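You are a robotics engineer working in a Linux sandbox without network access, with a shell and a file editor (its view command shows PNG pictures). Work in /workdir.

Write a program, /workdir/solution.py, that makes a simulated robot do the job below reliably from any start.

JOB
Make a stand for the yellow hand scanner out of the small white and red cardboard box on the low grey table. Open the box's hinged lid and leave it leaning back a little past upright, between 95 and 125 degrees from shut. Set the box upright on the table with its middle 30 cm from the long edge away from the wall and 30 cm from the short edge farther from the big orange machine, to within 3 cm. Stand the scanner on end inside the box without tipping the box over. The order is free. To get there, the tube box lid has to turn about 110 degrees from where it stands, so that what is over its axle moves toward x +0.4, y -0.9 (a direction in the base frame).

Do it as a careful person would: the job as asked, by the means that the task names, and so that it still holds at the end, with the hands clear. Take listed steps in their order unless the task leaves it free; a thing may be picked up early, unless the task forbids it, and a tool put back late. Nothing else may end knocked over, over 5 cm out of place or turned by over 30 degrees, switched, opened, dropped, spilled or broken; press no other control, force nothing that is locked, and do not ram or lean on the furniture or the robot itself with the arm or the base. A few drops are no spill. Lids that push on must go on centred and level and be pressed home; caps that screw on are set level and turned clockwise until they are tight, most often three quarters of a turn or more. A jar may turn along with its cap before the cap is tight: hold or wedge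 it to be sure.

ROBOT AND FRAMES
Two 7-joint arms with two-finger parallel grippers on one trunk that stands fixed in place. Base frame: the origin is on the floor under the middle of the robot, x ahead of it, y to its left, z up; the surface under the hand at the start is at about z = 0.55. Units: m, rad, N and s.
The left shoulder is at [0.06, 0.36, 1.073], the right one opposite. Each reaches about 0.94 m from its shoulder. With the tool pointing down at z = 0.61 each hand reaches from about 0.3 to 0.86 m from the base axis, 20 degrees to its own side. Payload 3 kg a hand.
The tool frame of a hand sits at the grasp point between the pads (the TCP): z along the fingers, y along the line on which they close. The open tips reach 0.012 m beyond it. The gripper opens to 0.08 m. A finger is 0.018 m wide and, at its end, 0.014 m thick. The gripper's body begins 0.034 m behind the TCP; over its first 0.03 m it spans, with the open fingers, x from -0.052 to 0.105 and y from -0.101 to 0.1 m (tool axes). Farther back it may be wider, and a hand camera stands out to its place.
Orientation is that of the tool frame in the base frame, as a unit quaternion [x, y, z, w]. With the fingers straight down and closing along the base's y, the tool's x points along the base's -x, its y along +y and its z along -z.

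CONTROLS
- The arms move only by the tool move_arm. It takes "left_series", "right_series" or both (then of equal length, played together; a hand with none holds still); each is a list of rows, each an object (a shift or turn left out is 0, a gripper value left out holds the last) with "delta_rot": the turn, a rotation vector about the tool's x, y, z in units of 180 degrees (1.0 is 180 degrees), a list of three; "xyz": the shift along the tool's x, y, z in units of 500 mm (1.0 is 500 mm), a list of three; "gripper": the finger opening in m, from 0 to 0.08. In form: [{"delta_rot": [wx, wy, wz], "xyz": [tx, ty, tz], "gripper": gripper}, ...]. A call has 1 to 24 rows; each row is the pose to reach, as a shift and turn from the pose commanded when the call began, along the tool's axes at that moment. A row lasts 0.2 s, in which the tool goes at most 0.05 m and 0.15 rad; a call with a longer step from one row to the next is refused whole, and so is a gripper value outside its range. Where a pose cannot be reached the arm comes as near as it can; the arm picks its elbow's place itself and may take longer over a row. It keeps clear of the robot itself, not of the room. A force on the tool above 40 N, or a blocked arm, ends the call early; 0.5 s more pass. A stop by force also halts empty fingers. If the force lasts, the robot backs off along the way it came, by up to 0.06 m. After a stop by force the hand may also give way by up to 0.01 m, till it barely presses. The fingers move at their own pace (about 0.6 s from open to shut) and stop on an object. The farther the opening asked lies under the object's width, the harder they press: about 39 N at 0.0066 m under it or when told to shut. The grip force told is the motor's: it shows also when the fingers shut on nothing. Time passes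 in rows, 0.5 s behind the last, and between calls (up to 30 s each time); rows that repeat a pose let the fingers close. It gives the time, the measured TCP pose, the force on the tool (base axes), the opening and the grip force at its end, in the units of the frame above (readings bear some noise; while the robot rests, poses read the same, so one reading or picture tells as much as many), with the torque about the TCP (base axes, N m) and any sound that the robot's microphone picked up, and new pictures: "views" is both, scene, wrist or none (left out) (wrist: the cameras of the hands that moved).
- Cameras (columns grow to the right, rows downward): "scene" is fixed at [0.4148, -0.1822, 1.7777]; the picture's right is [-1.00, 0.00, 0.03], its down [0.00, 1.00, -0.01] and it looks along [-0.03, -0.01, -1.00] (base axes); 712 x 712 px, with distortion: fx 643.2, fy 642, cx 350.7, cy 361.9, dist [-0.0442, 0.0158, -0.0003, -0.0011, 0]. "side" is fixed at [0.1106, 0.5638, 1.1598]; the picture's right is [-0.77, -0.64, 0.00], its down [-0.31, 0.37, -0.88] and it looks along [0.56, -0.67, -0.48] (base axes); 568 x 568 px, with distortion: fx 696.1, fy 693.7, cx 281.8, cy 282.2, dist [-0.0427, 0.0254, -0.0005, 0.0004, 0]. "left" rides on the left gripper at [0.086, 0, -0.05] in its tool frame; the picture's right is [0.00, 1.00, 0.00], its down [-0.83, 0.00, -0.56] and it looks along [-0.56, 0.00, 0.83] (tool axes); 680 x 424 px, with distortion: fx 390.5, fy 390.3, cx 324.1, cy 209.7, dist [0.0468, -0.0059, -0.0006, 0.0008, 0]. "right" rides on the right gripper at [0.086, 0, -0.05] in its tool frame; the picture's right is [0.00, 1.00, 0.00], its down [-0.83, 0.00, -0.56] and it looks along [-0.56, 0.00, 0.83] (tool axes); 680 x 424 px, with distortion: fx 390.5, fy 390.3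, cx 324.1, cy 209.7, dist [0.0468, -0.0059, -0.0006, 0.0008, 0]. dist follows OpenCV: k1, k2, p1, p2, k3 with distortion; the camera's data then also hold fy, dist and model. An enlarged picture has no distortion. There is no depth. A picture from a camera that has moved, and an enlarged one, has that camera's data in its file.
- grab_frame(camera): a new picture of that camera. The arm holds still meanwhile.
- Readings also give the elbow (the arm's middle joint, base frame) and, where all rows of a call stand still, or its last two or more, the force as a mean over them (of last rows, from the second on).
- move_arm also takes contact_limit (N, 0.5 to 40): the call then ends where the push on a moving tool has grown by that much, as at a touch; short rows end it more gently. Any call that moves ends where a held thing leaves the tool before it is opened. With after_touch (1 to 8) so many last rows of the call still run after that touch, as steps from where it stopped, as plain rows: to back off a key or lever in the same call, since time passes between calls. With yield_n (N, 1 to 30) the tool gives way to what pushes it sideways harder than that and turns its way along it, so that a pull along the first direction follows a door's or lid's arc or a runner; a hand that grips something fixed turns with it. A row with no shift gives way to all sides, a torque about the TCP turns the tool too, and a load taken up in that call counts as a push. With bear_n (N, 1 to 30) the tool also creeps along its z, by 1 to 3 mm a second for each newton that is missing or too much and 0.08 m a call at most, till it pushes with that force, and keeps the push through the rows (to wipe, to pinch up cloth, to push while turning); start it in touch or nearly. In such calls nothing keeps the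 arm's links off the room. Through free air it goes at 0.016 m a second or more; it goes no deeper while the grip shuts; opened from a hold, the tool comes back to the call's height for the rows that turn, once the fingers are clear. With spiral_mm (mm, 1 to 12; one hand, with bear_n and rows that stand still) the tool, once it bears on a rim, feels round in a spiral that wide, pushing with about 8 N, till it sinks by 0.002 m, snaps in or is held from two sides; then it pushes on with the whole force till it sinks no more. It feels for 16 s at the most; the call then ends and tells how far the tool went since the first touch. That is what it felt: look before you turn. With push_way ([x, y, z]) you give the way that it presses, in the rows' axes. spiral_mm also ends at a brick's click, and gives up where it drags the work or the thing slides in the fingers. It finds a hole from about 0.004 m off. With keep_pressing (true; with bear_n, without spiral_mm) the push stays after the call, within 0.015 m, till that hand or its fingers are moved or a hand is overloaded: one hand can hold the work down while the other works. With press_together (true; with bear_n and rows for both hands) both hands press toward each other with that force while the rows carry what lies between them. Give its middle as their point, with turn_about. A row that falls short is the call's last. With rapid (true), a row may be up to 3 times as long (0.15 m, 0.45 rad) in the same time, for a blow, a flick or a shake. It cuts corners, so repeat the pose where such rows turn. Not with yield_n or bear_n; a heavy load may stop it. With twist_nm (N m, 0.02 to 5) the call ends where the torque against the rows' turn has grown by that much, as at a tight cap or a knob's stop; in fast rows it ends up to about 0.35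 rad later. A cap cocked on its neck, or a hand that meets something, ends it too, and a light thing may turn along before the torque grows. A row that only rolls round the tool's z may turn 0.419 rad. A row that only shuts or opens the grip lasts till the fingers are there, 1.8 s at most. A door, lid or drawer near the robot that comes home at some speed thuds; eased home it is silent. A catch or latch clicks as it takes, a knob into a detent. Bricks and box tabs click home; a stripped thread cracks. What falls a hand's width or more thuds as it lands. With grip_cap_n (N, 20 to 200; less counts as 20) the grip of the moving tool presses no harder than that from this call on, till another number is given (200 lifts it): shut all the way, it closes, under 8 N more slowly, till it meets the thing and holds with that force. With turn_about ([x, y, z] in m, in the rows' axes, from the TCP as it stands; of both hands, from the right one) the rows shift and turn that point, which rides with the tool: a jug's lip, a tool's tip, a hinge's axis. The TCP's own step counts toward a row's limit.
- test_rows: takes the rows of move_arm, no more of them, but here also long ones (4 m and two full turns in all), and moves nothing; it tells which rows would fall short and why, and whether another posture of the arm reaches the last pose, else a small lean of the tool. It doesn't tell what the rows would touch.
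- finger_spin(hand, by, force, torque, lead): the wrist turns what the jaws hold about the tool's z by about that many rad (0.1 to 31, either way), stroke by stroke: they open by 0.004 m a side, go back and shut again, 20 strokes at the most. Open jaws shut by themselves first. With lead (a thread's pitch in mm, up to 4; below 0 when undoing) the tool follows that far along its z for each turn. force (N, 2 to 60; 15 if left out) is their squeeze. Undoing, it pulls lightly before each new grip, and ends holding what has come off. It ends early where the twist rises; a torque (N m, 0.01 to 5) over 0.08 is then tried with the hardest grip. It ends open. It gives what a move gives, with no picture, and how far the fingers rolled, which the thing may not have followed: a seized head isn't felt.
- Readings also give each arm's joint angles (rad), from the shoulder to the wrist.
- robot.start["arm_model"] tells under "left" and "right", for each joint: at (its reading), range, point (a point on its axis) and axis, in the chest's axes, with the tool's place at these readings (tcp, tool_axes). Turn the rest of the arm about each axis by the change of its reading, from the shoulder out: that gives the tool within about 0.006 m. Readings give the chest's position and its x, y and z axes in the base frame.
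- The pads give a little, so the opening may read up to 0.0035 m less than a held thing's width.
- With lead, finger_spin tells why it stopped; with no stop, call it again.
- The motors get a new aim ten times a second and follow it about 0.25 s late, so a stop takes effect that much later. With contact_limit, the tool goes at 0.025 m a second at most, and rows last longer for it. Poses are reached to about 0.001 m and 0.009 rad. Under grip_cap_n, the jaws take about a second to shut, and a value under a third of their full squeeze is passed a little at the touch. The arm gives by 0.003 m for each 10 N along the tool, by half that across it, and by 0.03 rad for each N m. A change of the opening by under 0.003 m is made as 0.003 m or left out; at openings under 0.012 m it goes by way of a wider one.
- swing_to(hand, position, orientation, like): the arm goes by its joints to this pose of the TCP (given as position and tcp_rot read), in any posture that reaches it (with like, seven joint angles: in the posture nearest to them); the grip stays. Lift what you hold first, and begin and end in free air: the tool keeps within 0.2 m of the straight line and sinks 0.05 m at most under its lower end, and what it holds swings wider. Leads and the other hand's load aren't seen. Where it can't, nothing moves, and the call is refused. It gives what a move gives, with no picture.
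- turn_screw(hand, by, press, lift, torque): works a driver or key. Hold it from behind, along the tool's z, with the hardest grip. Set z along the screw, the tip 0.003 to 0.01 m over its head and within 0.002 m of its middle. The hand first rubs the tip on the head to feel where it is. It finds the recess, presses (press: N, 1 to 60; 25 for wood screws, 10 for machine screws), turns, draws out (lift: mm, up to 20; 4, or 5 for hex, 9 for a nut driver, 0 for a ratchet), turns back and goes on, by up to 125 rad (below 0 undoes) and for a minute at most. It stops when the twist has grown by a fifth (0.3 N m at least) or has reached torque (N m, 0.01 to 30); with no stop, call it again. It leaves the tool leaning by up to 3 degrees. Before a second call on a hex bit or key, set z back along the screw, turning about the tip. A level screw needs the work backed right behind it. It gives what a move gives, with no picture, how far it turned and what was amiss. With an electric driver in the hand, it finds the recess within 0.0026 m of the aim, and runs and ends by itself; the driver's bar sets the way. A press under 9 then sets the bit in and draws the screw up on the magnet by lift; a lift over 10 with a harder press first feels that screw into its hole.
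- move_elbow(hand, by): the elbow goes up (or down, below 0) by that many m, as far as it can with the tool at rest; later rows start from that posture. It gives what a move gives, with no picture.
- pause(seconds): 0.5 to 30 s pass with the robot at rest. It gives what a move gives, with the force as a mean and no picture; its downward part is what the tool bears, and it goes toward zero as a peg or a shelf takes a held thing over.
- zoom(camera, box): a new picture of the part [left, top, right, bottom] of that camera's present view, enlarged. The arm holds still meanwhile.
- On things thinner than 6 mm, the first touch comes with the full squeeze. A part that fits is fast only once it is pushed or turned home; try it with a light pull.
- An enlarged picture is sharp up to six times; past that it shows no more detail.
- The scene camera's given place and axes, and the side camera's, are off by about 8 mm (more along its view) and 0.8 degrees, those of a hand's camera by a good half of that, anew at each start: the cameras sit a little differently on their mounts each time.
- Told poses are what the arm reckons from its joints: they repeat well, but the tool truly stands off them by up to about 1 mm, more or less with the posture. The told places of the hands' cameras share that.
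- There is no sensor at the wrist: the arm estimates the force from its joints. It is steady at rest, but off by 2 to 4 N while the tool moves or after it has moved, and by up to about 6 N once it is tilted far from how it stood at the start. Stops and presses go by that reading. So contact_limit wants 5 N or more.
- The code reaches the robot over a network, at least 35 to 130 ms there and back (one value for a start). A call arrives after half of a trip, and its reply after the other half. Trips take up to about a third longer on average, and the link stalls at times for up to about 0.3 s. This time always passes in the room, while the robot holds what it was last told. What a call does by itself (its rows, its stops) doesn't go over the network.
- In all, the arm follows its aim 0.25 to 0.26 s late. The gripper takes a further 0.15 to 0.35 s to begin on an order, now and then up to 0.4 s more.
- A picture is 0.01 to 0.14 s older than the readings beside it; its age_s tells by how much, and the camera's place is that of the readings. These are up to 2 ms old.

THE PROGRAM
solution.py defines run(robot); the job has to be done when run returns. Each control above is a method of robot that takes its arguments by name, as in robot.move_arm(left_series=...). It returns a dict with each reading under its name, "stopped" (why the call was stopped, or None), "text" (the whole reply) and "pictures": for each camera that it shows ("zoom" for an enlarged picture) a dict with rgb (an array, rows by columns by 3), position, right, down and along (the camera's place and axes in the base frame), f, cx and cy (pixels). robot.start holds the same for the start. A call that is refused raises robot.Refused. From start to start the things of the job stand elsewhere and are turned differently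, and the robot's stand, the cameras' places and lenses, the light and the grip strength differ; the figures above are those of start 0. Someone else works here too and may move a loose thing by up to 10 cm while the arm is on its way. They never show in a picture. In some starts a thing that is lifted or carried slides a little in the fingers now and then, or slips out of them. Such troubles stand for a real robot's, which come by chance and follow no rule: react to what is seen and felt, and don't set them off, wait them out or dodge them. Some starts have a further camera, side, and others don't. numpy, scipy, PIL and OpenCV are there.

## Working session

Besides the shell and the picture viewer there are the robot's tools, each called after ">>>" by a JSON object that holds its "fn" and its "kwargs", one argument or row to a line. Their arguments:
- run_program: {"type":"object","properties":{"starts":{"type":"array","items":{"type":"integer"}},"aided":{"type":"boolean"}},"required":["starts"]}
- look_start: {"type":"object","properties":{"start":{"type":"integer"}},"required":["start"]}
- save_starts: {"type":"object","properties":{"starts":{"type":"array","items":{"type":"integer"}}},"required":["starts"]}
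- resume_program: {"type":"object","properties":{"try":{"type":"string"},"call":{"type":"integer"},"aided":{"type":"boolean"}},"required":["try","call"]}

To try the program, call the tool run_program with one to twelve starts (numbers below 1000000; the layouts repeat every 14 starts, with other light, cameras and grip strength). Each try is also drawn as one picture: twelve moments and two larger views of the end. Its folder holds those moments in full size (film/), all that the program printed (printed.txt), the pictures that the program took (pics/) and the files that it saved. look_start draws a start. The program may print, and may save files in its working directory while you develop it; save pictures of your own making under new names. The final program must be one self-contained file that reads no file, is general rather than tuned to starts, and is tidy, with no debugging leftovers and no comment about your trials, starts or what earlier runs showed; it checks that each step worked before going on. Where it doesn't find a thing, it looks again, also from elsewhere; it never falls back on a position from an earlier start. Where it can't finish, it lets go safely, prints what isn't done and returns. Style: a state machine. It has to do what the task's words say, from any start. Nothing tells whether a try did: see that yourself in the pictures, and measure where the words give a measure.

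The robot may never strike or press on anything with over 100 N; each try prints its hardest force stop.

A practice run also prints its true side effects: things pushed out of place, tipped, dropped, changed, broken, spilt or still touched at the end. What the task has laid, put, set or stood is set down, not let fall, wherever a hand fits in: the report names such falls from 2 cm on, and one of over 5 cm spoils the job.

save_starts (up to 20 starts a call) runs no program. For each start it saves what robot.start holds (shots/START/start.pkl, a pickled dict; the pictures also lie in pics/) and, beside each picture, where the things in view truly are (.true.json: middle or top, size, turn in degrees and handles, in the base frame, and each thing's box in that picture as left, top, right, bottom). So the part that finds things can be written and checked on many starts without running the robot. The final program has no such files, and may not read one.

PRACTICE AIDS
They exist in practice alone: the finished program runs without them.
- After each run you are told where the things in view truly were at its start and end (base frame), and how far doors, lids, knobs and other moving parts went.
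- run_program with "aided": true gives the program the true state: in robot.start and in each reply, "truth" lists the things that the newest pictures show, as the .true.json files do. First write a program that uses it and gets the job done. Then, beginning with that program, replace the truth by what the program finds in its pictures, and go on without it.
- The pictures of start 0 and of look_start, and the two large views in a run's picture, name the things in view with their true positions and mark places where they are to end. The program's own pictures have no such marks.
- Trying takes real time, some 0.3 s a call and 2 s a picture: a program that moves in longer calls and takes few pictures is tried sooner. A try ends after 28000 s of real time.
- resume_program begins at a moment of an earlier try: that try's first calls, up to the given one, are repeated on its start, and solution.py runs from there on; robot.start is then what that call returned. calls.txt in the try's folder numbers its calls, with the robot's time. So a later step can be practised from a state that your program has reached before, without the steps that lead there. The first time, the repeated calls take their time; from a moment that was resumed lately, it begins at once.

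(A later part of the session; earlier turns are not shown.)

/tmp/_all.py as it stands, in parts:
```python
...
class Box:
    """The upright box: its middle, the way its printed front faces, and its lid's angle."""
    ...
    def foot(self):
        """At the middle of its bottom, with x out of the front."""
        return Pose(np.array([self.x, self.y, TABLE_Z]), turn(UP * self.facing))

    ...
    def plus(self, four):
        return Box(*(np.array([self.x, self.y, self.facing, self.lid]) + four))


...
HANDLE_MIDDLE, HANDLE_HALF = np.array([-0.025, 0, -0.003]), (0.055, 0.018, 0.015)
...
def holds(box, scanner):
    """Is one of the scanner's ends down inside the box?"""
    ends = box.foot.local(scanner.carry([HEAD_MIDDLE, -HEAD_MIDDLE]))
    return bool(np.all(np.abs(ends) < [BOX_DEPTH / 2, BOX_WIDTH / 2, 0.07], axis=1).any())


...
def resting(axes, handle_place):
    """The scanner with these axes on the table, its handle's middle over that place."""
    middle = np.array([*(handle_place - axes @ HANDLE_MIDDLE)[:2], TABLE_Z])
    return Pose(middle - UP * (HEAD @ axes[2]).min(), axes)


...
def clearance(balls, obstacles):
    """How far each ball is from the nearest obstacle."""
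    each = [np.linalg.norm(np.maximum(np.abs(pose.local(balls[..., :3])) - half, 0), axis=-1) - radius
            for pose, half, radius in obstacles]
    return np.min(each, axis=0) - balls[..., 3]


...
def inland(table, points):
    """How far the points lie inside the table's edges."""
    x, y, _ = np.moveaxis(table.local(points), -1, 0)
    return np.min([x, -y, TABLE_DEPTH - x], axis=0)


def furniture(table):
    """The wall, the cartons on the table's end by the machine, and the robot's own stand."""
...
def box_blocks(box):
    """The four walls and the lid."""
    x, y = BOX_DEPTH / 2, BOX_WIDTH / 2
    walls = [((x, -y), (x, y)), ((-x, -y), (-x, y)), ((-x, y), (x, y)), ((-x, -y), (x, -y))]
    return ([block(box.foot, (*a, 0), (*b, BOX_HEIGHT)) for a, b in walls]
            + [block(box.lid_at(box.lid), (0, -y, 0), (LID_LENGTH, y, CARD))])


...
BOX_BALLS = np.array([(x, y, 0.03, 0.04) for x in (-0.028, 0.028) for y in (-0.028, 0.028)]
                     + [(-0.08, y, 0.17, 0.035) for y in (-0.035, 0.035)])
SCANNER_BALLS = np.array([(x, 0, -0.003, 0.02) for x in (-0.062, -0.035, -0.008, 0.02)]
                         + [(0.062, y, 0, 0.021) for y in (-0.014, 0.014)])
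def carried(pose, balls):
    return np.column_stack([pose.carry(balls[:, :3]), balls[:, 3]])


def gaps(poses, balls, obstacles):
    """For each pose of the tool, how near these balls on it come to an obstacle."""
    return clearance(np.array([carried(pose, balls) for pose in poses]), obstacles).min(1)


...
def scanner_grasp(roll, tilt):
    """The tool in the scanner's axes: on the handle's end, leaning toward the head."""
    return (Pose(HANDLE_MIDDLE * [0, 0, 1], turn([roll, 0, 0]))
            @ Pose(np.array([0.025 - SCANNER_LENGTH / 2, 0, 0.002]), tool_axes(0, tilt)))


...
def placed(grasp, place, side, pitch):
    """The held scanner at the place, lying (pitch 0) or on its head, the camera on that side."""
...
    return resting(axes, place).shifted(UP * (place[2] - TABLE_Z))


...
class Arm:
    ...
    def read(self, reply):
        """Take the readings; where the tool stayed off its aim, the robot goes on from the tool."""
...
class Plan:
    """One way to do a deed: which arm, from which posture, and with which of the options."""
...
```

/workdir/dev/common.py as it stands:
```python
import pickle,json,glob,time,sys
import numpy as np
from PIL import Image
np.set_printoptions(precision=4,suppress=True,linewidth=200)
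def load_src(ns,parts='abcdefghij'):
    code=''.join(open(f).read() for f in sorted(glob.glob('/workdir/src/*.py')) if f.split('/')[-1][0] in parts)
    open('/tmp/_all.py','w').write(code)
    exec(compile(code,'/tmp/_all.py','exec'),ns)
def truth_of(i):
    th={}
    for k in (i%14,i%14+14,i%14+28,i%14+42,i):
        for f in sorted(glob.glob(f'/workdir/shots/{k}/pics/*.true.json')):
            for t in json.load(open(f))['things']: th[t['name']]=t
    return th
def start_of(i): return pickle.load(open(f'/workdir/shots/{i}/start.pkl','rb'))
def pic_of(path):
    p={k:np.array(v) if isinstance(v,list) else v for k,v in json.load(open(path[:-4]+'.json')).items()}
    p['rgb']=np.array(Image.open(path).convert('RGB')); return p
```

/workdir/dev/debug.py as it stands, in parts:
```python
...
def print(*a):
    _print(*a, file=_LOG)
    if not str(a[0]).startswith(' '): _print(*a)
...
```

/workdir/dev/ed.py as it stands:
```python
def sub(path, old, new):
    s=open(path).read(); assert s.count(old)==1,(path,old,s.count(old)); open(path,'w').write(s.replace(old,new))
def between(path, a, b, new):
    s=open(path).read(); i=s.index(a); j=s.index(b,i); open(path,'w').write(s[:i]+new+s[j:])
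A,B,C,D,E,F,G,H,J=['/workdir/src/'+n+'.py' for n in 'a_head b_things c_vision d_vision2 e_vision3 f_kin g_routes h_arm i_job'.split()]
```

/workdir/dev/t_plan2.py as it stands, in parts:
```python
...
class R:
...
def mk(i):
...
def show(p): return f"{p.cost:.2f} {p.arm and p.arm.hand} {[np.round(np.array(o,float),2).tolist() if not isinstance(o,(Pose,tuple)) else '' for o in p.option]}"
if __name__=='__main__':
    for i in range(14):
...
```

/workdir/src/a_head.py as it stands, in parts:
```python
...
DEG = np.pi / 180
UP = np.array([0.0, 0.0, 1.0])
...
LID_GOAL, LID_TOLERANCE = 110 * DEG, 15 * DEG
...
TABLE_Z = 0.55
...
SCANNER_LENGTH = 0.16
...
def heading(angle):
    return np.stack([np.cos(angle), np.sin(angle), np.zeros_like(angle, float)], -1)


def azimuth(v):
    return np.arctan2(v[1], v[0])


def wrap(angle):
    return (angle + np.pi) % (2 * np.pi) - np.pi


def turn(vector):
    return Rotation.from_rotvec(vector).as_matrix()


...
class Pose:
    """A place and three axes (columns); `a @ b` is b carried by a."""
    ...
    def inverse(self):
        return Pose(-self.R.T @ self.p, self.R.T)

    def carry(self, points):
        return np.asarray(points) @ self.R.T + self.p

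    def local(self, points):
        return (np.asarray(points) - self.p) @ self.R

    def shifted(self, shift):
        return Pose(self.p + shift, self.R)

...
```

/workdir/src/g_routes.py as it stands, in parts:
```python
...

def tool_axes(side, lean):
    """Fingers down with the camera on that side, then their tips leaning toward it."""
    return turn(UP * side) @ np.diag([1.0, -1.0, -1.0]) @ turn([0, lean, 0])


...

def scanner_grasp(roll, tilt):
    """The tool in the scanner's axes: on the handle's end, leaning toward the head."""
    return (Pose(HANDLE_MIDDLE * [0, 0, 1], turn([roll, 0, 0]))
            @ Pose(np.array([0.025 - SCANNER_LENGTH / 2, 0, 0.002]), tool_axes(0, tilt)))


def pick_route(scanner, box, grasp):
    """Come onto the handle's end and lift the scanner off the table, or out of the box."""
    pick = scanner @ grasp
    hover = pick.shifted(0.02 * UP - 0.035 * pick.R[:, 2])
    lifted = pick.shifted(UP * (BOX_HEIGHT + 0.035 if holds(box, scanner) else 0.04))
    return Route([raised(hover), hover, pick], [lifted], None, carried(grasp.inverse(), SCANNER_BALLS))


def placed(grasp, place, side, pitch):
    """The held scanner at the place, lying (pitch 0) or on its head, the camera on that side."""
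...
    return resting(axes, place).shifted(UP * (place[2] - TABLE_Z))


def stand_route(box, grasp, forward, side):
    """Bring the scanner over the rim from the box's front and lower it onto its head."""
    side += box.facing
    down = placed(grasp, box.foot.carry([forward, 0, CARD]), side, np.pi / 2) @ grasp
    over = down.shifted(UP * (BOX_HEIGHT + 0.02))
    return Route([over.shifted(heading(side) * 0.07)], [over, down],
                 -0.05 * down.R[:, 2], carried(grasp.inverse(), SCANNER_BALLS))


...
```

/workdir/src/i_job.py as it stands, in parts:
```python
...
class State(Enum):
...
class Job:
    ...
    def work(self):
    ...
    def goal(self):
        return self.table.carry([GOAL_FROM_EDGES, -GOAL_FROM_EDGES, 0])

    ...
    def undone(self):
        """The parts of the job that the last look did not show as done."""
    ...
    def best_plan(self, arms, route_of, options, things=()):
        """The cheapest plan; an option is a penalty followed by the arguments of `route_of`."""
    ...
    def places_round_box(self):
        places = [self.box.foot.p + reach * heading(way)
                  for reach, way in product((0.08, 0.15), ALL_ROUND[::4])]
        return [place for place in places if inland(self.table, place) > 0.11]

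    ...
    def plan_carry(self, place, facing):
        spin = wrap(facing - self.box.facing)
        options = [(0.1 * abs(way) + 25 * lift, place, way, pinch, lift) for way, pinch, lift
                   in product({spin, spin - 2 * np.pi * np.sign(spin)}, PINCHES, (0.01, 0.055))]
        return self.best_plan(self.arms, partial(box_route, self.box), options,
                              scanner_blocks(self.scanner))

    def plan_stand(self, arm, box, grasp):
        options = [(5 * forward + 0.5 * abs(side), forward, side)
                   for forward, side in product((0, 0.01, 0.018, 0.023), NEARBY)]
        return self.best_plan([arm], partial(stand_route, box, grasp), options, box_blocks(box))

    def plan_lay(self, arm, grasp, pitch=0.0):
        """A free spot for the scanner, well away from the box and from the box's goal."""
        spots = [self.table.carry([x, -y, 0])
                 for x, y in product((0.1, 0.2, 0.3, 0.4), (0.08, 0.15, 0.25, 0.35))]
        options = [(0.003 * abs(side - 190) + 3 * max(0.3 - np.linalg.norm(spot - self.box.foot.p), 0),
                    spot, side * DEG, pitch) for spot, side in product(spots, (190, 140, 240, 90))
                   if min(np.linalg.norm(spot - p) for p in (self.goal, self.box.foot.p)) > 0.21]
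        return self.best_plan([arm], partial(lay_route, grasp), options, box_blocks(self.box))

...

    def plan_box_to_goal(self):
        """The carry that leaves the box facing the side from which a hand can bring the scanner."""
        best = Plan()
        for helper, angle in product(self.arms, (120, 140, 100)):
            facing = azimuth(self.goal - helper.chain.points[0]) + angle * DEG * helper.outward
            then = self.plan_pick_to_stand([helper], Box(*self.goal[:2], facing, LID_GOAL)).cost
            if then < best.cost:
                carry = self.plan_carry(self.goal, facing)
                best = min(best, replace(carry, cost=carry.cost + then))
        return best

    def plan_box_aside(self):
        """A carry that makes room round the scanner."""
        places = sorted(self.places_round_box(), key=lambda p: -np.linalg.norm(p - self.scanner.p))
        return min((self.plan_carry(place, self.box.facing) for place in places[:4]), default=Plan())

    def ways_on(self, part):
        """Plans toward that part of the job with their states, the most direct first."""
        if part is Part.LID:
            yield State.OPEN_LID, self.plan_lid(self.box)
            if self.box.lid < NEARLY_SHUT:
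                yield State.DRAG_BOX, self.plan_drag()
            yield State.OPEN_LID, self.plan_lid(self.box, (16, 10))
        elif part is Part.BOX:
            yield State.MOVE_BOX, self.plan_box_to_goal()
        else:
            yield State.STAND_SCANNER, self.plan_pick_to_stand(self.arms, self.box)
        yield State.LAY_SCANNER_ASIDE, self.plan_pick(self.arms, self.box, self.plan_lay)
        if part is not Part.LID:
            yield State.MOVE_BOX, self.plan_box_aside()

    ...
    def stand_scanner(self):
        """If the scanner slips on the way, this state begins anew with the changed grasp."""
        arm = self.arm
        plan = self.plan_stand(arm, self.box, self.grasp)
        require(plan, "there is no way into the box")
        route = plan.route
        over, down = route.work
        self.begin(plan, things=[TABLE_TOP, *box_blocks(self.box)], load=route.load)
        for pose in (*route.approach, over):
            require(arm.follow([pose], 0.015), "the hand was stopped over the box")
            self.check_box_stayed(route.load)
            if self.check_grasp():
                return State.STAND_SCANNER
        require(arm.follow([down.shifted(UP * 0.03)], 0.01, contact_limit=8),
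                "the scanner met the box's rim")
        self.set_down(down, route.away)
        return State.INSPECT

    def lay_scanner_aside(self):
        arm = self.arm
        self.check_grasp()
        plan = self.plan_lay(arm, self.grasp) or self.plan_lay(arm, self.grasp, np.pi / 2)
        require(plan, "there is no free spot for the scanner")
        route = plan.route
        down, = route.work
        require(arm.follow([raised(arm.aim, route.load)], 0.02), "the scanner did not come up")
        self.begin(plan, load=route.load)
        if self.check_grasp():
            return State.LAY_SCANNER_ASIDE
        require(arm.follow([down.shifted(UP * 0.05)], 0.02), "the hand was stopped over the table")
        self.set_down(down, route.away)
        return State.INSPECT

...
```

```bash
cd /workdir && python3 - <<'EOF'
import sys; sys.path.insert(0,'dev')
from ed import *
between(G,'def scanner_grasp','def pick_route','''def scanner_grasp(roll, side, tilt):
    """The tool in the scanner's axes: on the handle's end, with the camera toward the head at side 0."""
    return (Pose(HANDLE_MIDDLE * [0, 0, 1], turn([roll, 0, 0]))
            @ Pose(np.array([0.025 - SCANNER_LENGTH / 2, 0, 0.002]), tool_axes(side, tilt)))


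''')
sub(G,'''

def tool_axes''','''
# The camera's side and the hand's tilt for grasps that can stand the scanner, or only move it.
STANDING_GRASPS = [(0, tilt) for tilt in (32, 45, 22, 15, 8)]
MOVING_GRASPS = [(0, 22), (0, 45), (0, 8), (0, -6), (180, 20), (180, 6), (180, -6)]


def tool_axes''')
between(G,'def placed','def stand_route','''def placed(grasp, place, side, pitch):
    """The held scanner at the place: its head to that side at pitch 0, down at 90 degrees."""
    axes = tool_axes(side, np.arctan2(grasp.R[0, 2], grasp.R[0, 0]) - pitch) @ grasp.R.T
    return resting(axes, place).shifted(UP * (place[2] - TABLE_Z))


''')
between(J,'    def plan_lay','    def plan_box_to_goal','''    def plan_lay(self, box, arm, grasp, upright=False):
        """A free spot for the scanner, well away from the box and from the box's goal."""
        spots = [self.table.carry([x, -y, 0])
                 for x, y in product((0.1, 0.2, 0.3, 0.4), (0.08, 0.15, 0.25, 0.35))]
        about = np.pi * (grasp.R[0, 0] < 0)
        options = [(0.003 * abs(way - 190) + 3 * max(0.3 - np.linalg.norm(spot - box.foot.p), 0),
                    spot, way * DEG + about, np.pi / 2 if upright else about)
                   for spot, way in product(spots, (190, 140, 240, 90, 280))
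                   if min(np.linalg.norm(spot - p) for p in (self.goal, box.foot.p)) > 0.21]
        return self.best_plan([arm], partial(lay_route, grasp), options, box_blocks(box))

    def plan_pick(self, arms, box, grasps, then):
        """The best way to pick the scanner up, given the plan `then(box, arm, grasp)` that follows."""
        best = Plan()
        rolls = [roll for roll in np.arange(4) * np.pi / 2
                 if (self.scanner @ scanner_grasp(roll, 0, 0)).R[2, 2] < 0.5]
        for (side, tilt), arm, roll in product(grasps, arms, rolls):
            grasp = scanner_grasp(roll, side * DEG, tilt * DEG)
            pick = self.best_plan([arm], partial(pick_route, self.scanner, box),
                                  [(0.01 * abs(tilt - 35) + 0.003 * side, grasp)], box_blocks(box))
            if pick < best:
                best = min(best, replace(pick, cost=pick.cost + then(box, arm, grasp).cost))
        return best

    def plan_pick_to_stand(self, arms, box):
        return self.plan_pick(arms, box, STANDING_GRASPS, self.plan_stand)

    def plan_pick_to_lay(self, box):
        return self.plan_pick(self.arms, box, MOVING_GRASPS, self.plan_lay)

''')
sub(J,'def plan_stand(self, arm, box, grasp)','def plan_stand(self, box, arm, grasp)')
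sub(J,'self.plan_stand(arm, self.box, self.grasp)','self.plan_stand(self.box, arm, self.grasp)')
sub(J,'self.plan_lay(arm, self.grasp) or self.plan_lay(arm, self.grasp, np.pi / 2)','self.plan_lay(self.box, arm, self.grasp) or self.plan_lay(self.box, arm, self.grasp, True)')
sub(J,'self.plan_pick(self.arms, self.box, self.plan_lay)','self.plan_pick_to_lay(self.box)')
between(J,'    def plan_box_aside','    def ways_on','''    def plan_box_aside(self):
        """A carry that makes enough room round the scanner to pick it up."""
        places = sorted(self.places_round_box(), key=lambda p: -np.linalg.norm(p - self.scanner.p))
        for place in places[:6]:
            if self.plan_pick_to_lay(replace(self.box, x=place[0], y=place[1])):
                if carry := self.plan_carry(place, self.box.facing):
                    return carry
        return Plan()

''')
EOF
cat > dev/t_sim.py <<'EOF'
import sys, time, pickle; sys.path.insert(0,'dev')
import numpy as np
exec(open('dev/t_plan2.py').read().split("if __name__")[0])
def simulate(j,limit=9):
    seq=[]
    for _ in range(limit):
        un=j.undone()
        state,plan=next(((s,p) for s,p in j.ways_on(un[0]) if p),(None,None))
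        if not plan: return seq+['STUCK:'+un[0].name]
        j.arm=plan.arm; tag=state.name.split('_')[0]+'-'+plan.arm.hand[0]+'%.1f'%plan.cost
        if state is State.DRAG_BOX: j.box=Box(*plan.option[0][:2],j.box.facing,0.)
        elif state is State.OPEN_LID:
            p=j.box.foot.carry([-0.017,0,0]); j.box=Box(*p[:2],j.box.facing,LID_GOAL); tag+='t%d'%round(plan.option[0]/DEG)
        elif state is State.MOVE_BOX: j.box=Box(*plan.option[0][:2],j.box.facing+plan.option[1],j.box.lid)
        elif state is State.STAND_SCANNER: return seq+[tag]
        elif state is State.LAY_SCANNER_ASIDE:
            g,=plan.option; lay=j.plan_lay(j.box,plan.arm,g); j.scanner=lay.route.work[0]@g.inverse()
            if g.R[0,0]<0: tag+='rev'
        else: tag=globals()['apply'](j,state,plan,tag)
        seq.append(tag)
    return seq+['LOOP']
def free(j,what):
    sb=carried(j.scanner,SCANNER_BALLS); sb[:,3]-=0.004
    if inland(j.table,j.scanner.p)<0.02 or inland(j.table,j.box.foot.p)<0.05: return False
    if clearance(sb,furniture(j.table)+box_blocks(j.box)).min()<0 or holds(j.box,j.scanner): return False
    return gaps([j.box.foot],BOX_BALLS[:4],furniture(j.table))[0]>0
FIN={}
def case(kind,k):
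    rng=np.random.default_rng([k,len(kind)]); i=k%14
    while True:
        j=mk(i); d=rng.uniform(0.05,0.1)*heading(rng.uniform(0,7))
        if kind=='box': j.box=j.box.plus([d[0],d[1],rng.uniform(-.15,.15),0])
        else:
            if i not in FIN:
                j.box=replace(j.box,lid=LID_GOAL); p=j.plan_box_to_goal()
                FIN[i]=Box(*j.goal[:2],j.box.facing+p.option[1],LID_GOAL) if p else Box(*j.goal[:2],-1.9,LID_GOAL)
            j.box=FIN[i]
            if kind=='shift': j.scanner=Pose(j.scanner.p+d,turn(UP*rng.uniform(-.15,.15))@j.scanner.R)
            else:
                t=rng.uniform(0,1.3).clip(0,1); p=j.scanner.p*(1-t)+t*j.box.foot.carry([0.08,0,0])+rng.normal(size=3)*0.08
                j.scanner=resting(turn(UP*rng.uniform(0,7))@turn([rng.integers(4)*np.pi/2,0,0]),p)
        if free(j,kind): return j
if __name__=='__main__':
    kind=sys.argv[1]
    for k in eval(sys.argv[2]):
        j=case(kind,k); s,b=j.scanner,j.box; t=time.time(); seq=simulate(j)
        print(k,'sc',j.table.local(s.p)[:2].round(2),'%.0f'%(azimuth(s.R[:,0])/DEG),'z%.0f'%s.R[2,2],'box',j.table.local(b.foot.p)[:2].round(2),'%.0f'%(wrap(b.facing)/DEG),'tx%.2f'%j.table.p[0],*seq,'%.0fs'%(time.time()-t),flush=True)
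EOF
export OMP_NUM_THREADS=1 OPENBLAS_NUM_THREADS=1
timeout 560 python3 dev/t_sim.py drop "range(0,300)" > /tmp/drop.txt 2>&1 & timeout 560 python3 dev/t_sim.py shift "range(0,300)" > /tmp/shift.txt 2>&1; wait
for f in drop shift; do echo $f $(wc -l < /tmp/$f.txt) lay $(grep -c LAY /tmp/$f.txt) rev $(grep -c rev /tmp/$f.txt) move $(grep -c MOVE /tmp/$f.txt); grep -E "STUCK|LOOP|Error" /tmp/$f.txt; done
```

```text
drop 7 lay 0 rev 0 move 0
AttributeError: 'float' object has no attribute 'clip'
shift 172 lay 21 rev 6 move 15
```

```bash
cd /workdir && ls -la . src dev && wc -l src/* && cat dev/build.sh
```

```text
.:
total 112
drwxr-xr-x  9 agent agent  4096 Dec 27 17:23 .
drwxr-xr-x 22 root  root   4096 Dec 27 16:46 ..
drwxr-xr-x  2 agent agent  4096 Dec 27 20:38 dev
drwxr-xr-x  2 agent agent  4096 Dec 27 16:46 pics
drwxr-xr-x 47 agent agent  4096 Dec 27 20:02 runs
drwxr-xr-x 62 agent agent  4096 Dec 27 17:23 shots
-rw-r--r--  1 agent agent 76548 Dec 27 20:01 solution.py
drwxr-xr-x  2 agent agent  4096 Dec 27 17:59 src
drwxr-xr-x  3 agent agent  4096 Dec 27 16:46 start0
drwxr-xr-x  2 agent agent  4096 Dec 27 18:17 view

dev:
total 164
drwxr-xr-x 2 agent agent 4096 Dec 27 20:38 .
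drwxr-xr-x 9 agent agent 4096 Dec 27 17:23 ..
-rwxr-xr-x 1 agent agent  206 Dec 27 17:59 build.sh
-rw-r--r-- 1 agent agent  874 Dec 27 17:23 common.py
-rw-r--r-- 1 agent agent 1199 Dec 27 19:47 data.py
-rw-r--r-- 1 agent agent 4532 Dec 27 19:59 debug.py
-rw-r--r-- 1 agent agent  397 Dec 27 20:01 ed.py
-rwxr-xr-x 1 agent agent  449 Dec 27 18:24 ev.sh
-rw-r--r-- 1 agent agent 1399 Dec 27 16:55 exp1.py
-rw-r--r-- 1 agent agent 1568 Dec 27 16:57 exp2.py
-rw-r--r-- 1 agent agent 2271 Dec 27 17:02 exp3.py
-rw-r--r-- 1 agent agent 2767 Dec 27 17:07 exp4.py
-rw-r--r-- 1 agent agent  821 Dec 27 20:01 fault.py
-rw-r--r-- 1 agent agent 2591 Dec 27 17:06 kin0.py
-rw-r--r-- 1 agent agent 3425 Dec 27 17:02 lib0.py
-rw-r--r-- 1 agent agent 2155 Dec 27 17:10 meas1.py
-rw-r--r-- 1 agent agent  594 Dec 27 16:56 mont.py
-rw-r--r-- 1 agent agent  176 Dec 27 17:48 mount10.npy
-rw-r--r-- 1 agent agent 1993 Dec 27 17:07 ov.py
-rwxr-xr-x 1 agent agent  446 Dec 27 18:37 sc.sh
-rw-r--r-- 1 agent agent 1052 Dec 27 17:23 t_box.py
-rw-r--r-- 1 agent agent 1044 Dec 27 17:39 t_col.py
-rw-r--r-- 1 agent agent 1062 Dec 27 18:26 t_g.py
-rw-r--r-- 1 agent agent  935 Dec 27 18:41 t_g2.py
-rw-r--r-- 1 agent agent 2310 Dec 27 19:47 t_h.py
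-rw-r--r-- 1 agent agent  853 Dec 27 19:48 t_h2.py
-rw-r--r-- 1 agent agent 2907 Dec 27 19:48 t_h3.py
-rw-r--r-- 1 agent agent  864 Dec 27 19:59 t_h4.py
-rw-r--r-- 1 agent agent 2735 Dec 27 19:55 t_head.py
-rw-r--r-- 1 agent agent  727 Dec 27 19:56 t_head2.py
-rw-r--r-- 1 agent agent 1550 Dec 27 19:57 t_head3.py
-rw-r--r-- 1 agent agent 1856 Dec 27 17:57 t_plan.py
-rw-r--r-- 1 agent agent 1269 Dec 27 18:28 t_plan2.py
-rw-r--r-- 1 agent agent  561 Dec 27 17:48 t_rect.py
-rw-r--r-- 1 agent agent 1427 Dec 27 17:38 t_sc.py
-rw-r--r-- 1 agent agent 1042 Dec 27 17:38 t_sc2.py
-rw-r--r-- 1 agent agent 2741 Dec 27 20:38 t_sim.py
-rw-r--r-- 1 agent agent  952 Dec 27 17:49 t_tab.py
-rw-r--r-- 1 agent agent  708 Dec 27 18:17 t_v.py
-rw-r--r-- 1 agent agent 1941 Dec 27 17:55 t_why.py

src:
total 92
drwxr-xr-x 2 agent agent  4096 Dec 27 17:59 .
drwxr-xr-x 9 agent agent  4096 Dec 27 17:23 ..
-rw-r--r-- 1 agent agent  2651 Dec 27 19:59 a_head.py
-rw-r--r-- 1 agent agent  2210 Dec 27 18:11 b_things.py
-rw-r--r-- 1 agent agent  7882 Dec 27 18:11 c_vision.py
-rw-r--r-- 1 agent agent  9162 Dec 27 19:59 d_vision2.py
-rw-r--r-- 1 agent agent  2423 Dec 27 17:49 e_vision3.py
-rw-r--r-- 1 agent agent 12111 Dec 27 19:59 f_kin.py
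-rw-r--r-- 1 agent agent  5263 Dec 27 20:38 g_routes.py
-rw-r--r-- 1 agent agent  3698 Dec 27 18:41 h_arm.py
-rw-r--r-- 1 agent agent 26443 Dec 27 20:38 i_job.py
  100 src/a_head.py
   54 src/b_things.py
  174 src/c_vision.py
  207 src/d_vision2.py
   49 src/e_vision3.py
  254 src/f_kin.py
  105 src/g_routes.py
   97 src/h_arm.py
  570 src/i_job.py
 1610 total
#!/bin/sh
cd /workdir
if [ "$1" = dev ]; then cat src/*.py dev/debug.py > solution.py; else cat src/*.py > solution.py; fi
python3 -c "import ast;ast.parse(open('solution.py').read())" && wc -l solution.py
```

```bash
cd /workdir && cat src/a_head.py src/b_things.py src/c_vision.py
```

```text
"""Make a stand for the hand scanner out of the tube box.

A state machine looks at the table, decides what is still to do and does it:
it lifts the lid by its lip, carries the box by one wall to its place, and
stands the scanner on its head inside. Each step is checked with the cameras.
"""

from collections import namedtuple
from contextlib import suppress
from dataclasses import dataclass, field, replace
from enum import Enum, auto
from functools import partial
from itertools import product

import cv2
import numpy as np
from scipy.optimize import least_squares
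from scipy.spatial.transform import Rotation

DEG = np.pi / 180
UP = np.array([0.0, 0.0, 1.0])
ALL_ROUND = np.arange(0, 360, 10) * DEG

# What the job asks for.
GOAL_FROM_EDGES, GOAL_TOLERANCE = 0.30, 0.03
LID_GOAL, LID_TOLERANCE = 110 * DEG, 15 * DEG

# Sizes of the things, in m.
TABLE_Z = 0.55
TABLE_DEPTH, TABLE_LENGTH = 0.60, 0.86
BOX_WIDTH, BOX_DEPTH, BOX_HEIGHT, CARD = 0.112, 0.108, 0.095, 0.0025
LID_LENGTH = 0.111
RIM_Z = TABLE_Z + BOX_HEIGHT
SCANNER_LENGTH = 0.16

# Between deeds the hands stay above this height, which is over the open lid.
TRAVEL_Z = RIM_Z + LID_LENGTH + 0.015


# --------------------------------------------------------------------------
# Geometry
# --------------------------------------------------------------------------

def unit(v):
    return np.asarray(v, float) / np.linalg.norm(v)


def heading(angle):
    return np.stack([np.cos(angle), np.sin(angle), np.zeros_like(angle, float)], -1)


def azimuth(v):
    return np.arctan2(v[1], v[0])


def wrap(angle):
    return (angle + np.pi) % (2 * np.pi) - np.pi


def turn(vector):
    return Rotation.from_rotvec(vector).as_matrix()


def turn_vector(matrix):
    return Rotation.from_matrix(matrix).as_rotvec()


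@dataclass(frozen=True)
class Pose:
    """A place and three axes (columns); `a @ b` is b carried by a."""

    p: np.ndarray
    R: np.ndarray

    def __matmul__(self, other):
        return Pose(self.p + self.R @ other.p, self.R @ other.R)

    def inverse(self):
        return Pose(-self.R.T @ self.p, self.R.T)

    def carry(self, points):
        return np.asarray(points) @ self.R.T + self.p

    def local(self, points):
        return (np.asarray(points) - self.p) @ self.R

    def shifted(self, shift):
        return Pose(self.p + shift, self.R)

    def nudged(self, six):
        """Shifted and turned along its own axes."""
        return self @ Pose(np.asarray(six[:3], float), turn(six[3:]))

    def gap(self, other):
        return np.linalg.norm(other.p - self.p), np.linalg.norm(turn_vector(self.R.T @ other.R))


BASE = Pose(np.zeros(3), np.eye(3))


# --------------------------------------------------------------------------
# The things
# --------------------------------------------------------------------------

@dataclass(frozen=True)
class Box:
    """The upright box: its middle, the way its printed front faces, and its lid's angle."""

    x: float
    y: float
    facing: float
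    lid: float

    @property
    def foot(self):
        """At the middle of its bottom, with x out of the front."""
        return Pose(np.array([self.x, self.y, TABLE_Z]), turn(UP * self.facing))

    def lid_at(self, angle):
        """On the hinge, with x along the lid toward its lip and z out of its top."""
        return self.foot.nudged([-BOX_DEPTH / 2, 0, BOX_HEIGHT, 0, -angle, 0])

    @property
    def corners(self):
        walls = product((-BOX_DEPTH / 2, BOX_DEPTH / 2), (-BOX_WIDTH / 2, BOX_WIDTH / 2), (0, BOX_HEIGHT))
        lip = [(LID_LENGTH, y, 0) for y in (-BOX_WIDTH / 2, BOX_WIDTH / 2)]
        return np.vstack([self.foot.carry(list(walls)), self.lid_at(self.lid).carry(lip)])

    def plus(self, four):
        return Box(*(np.array([self.x, self.y, self.facing, self.lid]) + four))


def rounded_block(middle, half, radius):
    """Points whose hull is a block with rounded edges."""
    ways = np.array([unit(w) for w in product((0, 1), repeat=3) if any(w)])
    corner = np.array(half) - radius + radius * ways
    return np.vstack([corner * signs for signs in product((-1, 1), repeat=3)]) + middle


# The scanner's frame lies at its middle: x toward the head, z out of the button's side.
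HANDLE_MIDDLE, HANDLE_HALF = np.array([-0.025, 0, -0.003]), (0.055, 0.018, 0.015)
HEAD_MIDDLE, HEAD_HALF = np.array([0.055, 0, 0]), (0.025, 0.030, 0.018)
HANDLE = rounded_block(HANDLE_MIDDLE, HANDLE_HALF, 0.007)
HEAD = rounded_block(HEAD_MIDDLE, HEAD_HALF, 0.008)
BUTTON = np.array([[0.004, 0, z] + 0.010 * heading(a * DEG)
                   for z in (0.012, 0.017) for a in range(0, 360, 30)])


def holds(box, scanner):
    """Is one of the scanner's ends down inside the box?"""
    ends = box.foot.local(scanner.carry([HEAD_MIDDLE, -HEAD_MIDDLE]))
    return bool(np.all(np.abs(ends) < [BOX_DEPTH / 2, BOX_WIDTH / 2, 0.07], axis=1).any())


# --------------------------------------------------------------------------
# Vision
# --------------------------------------------------------------------------

class View:
    """An undistorted picture and the pose of its camera."""

    def __init__(self, picture, mount=np.zeros(6)):
        self.focal = np.array([picture["f"], picture.get("fy", picture["f"])])
        self.centre = np.array([picture["cx"], picture["cy"]])
        lens = np.array([[self.focal[0], 0, self.centre[0]],
                         [0, self.focal[1], self.centre[1]], [0, 0, 1]])
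        rgb = np.asarray(picture["rgb"], np.float32)
        self.size = np.array(rgb.shape[1::-1])
        maps = cv2.initUndistortRectifyMap(lens, np.array(picture.get("dist", [0.0] * 5), float),
                                           None, lens, tuple(self.size), cv2.CV_32FC1)
        self.rgb = cv2.remap(rgb, *maps, cv2.INTER_LINEAR, borderMode=cv2.BORDER_REPLICATE)
        axes = np.column_stack([picture[k] for k in ("right", "down", "along")])
        self.told = Pose(np.array(picture["position"], float), turn(turn_vector(axes)))
        self.remount(mount)

    def remount(self, mount):
        """Correct the told pose by how the camera truly sits on its mount."""
        self.pose = self.told.nudged(mount)

    def pixels(self, points):
        local = self.pose.local(points)
        return local[..., :2] / np.maximum(local[..., 2:], 0.01) * self.focal + self.centre

    def shows(self, pixels, border=4):
        return np.all((pixels > border) & (pixels < self.size - 1 - border), axis=-1)

    def on_level(self, pixels, z):
        """Where the rays through these pixels meet the height z."""
        flat = (np.asarray(pixels) - self.centre) / self.focal
        rays = np.concatenate([flat, np.ones_like(flat[..., :1])], -1) @ self.pose.R.T
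        return self.pose.p + rays * (z - self.pose.p[2]) / np.minimum(rays[..., 2:], -0.01)

    def scale(self, point):
        """Pixels to the metre at that point."""
        return self.focal[0] / max(self.pose.local(point)[2], 0.05)


def blur(image, sigma):
    return cv2.GaussianBlur(image, (0, 0), sigma)


def sample(image, pixels):
    return cv2.remap(image, pixels.astype(np.float32), None, cv2.INTER_LINEAR,
                     borderMode=cv2.BORDER_REPLICATE)


def draw_print(n=500):
    """The print on both faces of the lid: a frame, four tubes and the name under them."""
    cream, red, white, orange = (215, 213, 190), (110, 50, 46), (220, 222, 206), (172, 115, 55)
    patches = [(0.05, 0.05, 0.95, 0.95, red), (0.067, 0.067, 0.933, 0.933, cream),
               (0.16, 0.732, 0.836, 0.835, (170, 143, 128))]
    for left in (0.24, 0.39, 0.54, 0.69):
        patches += [(left, 0.157, left + 0.07, 0.48, red),
                    (left + 0.006, 0.164, left + 0.064, 0.48, white),
                    (left, 0.48, left + 0.07, 0.62, orange)]
    image = np.full((n, n, 3), cream, np.float32)
    for left, top, right, bottom, colour in patches:
        image[round(top * n):round(bottom * n), round(left * n):round(right * n)] = colour
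    return image


PRINT = draw_print()


def print_points(box, eye, n):
    """An n by n grid over that face of the lid which is turned to the eye."""
    lid = box.lid_at(box.lid)
    across, down = np.meshgrid(*2 * [(np.arange(n) + 0.5) / n])
    outer = lid.local(eye)[2] > 0
    return lid.carry(np.dstack([(down if outer else 1 - down) * LID_LENGTH,
                                (across - 0.5) * BOX_WIDTH, np.full((n, n), CARD * outer)]))


def light_and_warmth(rgb):
    """Two channels in which a shadow or a colour cast is a mere offset."""
    log = np.log(rgb + 12)
    return np.dstack([log[..., 1], 2 * (log[..., 0] - log[..., 2])])


def print_pattern(patch, sigma):
    """The detail in a patch of the lid's size, free of shading."""
    return light_and_warmth(blur(patch, sigma)) - light_and_warmth(blur(patch, 4 * sigma))


def print_errors(view, box, sigma, n=64):
    """How the picture differs from the print of a lid that stands so; 0 where it is out of view."""
    pixels = view.pixels(print_points(box, view.pose.p, n))
    shown = view.shows(pixels, 0)[..., None]
    seen = print_pattern(sample(view.rgb, pixels), sigma) * shown
    drawn = print_pattern(cv2.resize(PRINT, (n, n), interpolation=cv2.INTER_AREA), sigma)
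    seen *= np.sqrt(np.mean((drawn * shown) ** 2) / (np.mean(seen ** 2) + 1e-9))
    return ((seen - drawn)[::2, ::2] / drawn.std()).ravel()


def print_match(view, box):
    """1 for a perfect likeness, about 0 for none."""
    return 1 - np.mean(print_errors(view, box, 1.5) ** 2) / 2


def minimise(errors, steps, loss_scale, loss="soft_l1"):
    """The change, in multiples of about `steps`, that makes the errors least."""
    steps = np.asarray(steps, float)

    def slopes(x):
        return np.column_stack([errors((x + d) * steps) - errors((x - d) * steps)
                                for d in 0.25 * np.eye(len(steps))]) / 0.5

    return steps * least_squares(lambda x: errors(x * steps), np.zeros(len(steps)), slopes,
                                 loss=loss, f_scale=loss_scale, max_nfev=20, ftol=1e-4).x


def fit_box(view, box, lid_known):
    free = np.eye(4)[:3 if lid_known else 4]
    for sigma in (3.0, 1.5):
        change = minimise(lambda x: print_errors(view, box.plus(x @ free), sigma),
                          free @ [0.001, 0.001, 0.02, 0.02], 1.0)
        box = box.plus(change @ free)
    return box


def find_box(view, around, reach, facings, lids, n=12):
    """Seek the lid's print with the box within `reach` of a point: the best box and its match."""
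    steps = np.arange(-reach, reach + 0.001, 0.006)
    places = np.array([[around[0] + x, around[1] + y, 0] for x in steps for y in steps])
    places = places[view.shows(view.pixels(places + UP * RIM_Z), -60)]
    if not len(places):
        return None, 0.0
    image = light_and_warmth(blur(view.rgb, 0.003 * view.scale(places.mean(0) + UP * RIM_Z)))
    drawn = light_and_warmth(cv2.resize(blur(PRINT, 6), (n, n), interpolation=cv2.INTER_AREA))
    drawn = drawn[1:-1, 1:-1].reshape(-1, 2)
    drawn = unit((drawn - drawn.mean(0)).ravel())
    shifts = (places @ view.pose.R).astype(np.float32)[:, None]
    guesses = []
    for facing, lid in product(facings, lids):
        box = Box(0, 0, facing, lid)
        grid = print_points(box, view.pose.p - places.mean(0), n)[1:-1, 1:-1].reshape(-1, 3)
        local = shifts + view.pose.local(grid).astype(np.float32)
        pixels = local[..., :2] / np.maximum(local[..., 2:], 0.01) * view.focal + view.centre
        seen = sample(image, pixels)
        seen = (seen - seen.mean(1, keepdims=True)).reshape(len(places), -1)
        score = seen @ drawn / (np.linalg.norm(seen, axis=1) + 1.0)
        best = score.argmax()
        guesses.append((score[best], box.plus([*places[best, :2], 0, 0])))
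    guesses.sort(key=lambda guess: -guess[0])
    boxes = [fit_box(view, box, len(lids) == 1) for _, box in guesses[:4]]
    box = max(boxes, key=lambda b: print_match(view, b))
    return box, print_match(view, box)


def fit_mount(views, box):
    """How a hand's camera sits on its mount, from several views of the lid; also the box."""
    mount = np.zeros(6)
    free = np.eye(4)[:4 if box.lid else 3]
    for sigma in (5.0, 2.5, 1.2):
        def errors(x):
            for view in views:
                view.remount(mount + x[:6])
            moved = box.plus(x[6:] @ free)
            usual = (mount + x[:6]) / np.repeat([0.004, 0.003], 3)
            return np.concatenate([print_errors(v, moved, sigma) for v in views] + [usual])

        change = minimise(errors, [0.001] * 3 + [0.004] * 3 + [*free @ [0.001, 0.001, 0.02, 0.02]], 1.0)
        mount, box = mount + change[:6], box.plus(change[6:] @ free)
    for view in views:
        view.remount(mount)
    return mount, box
```

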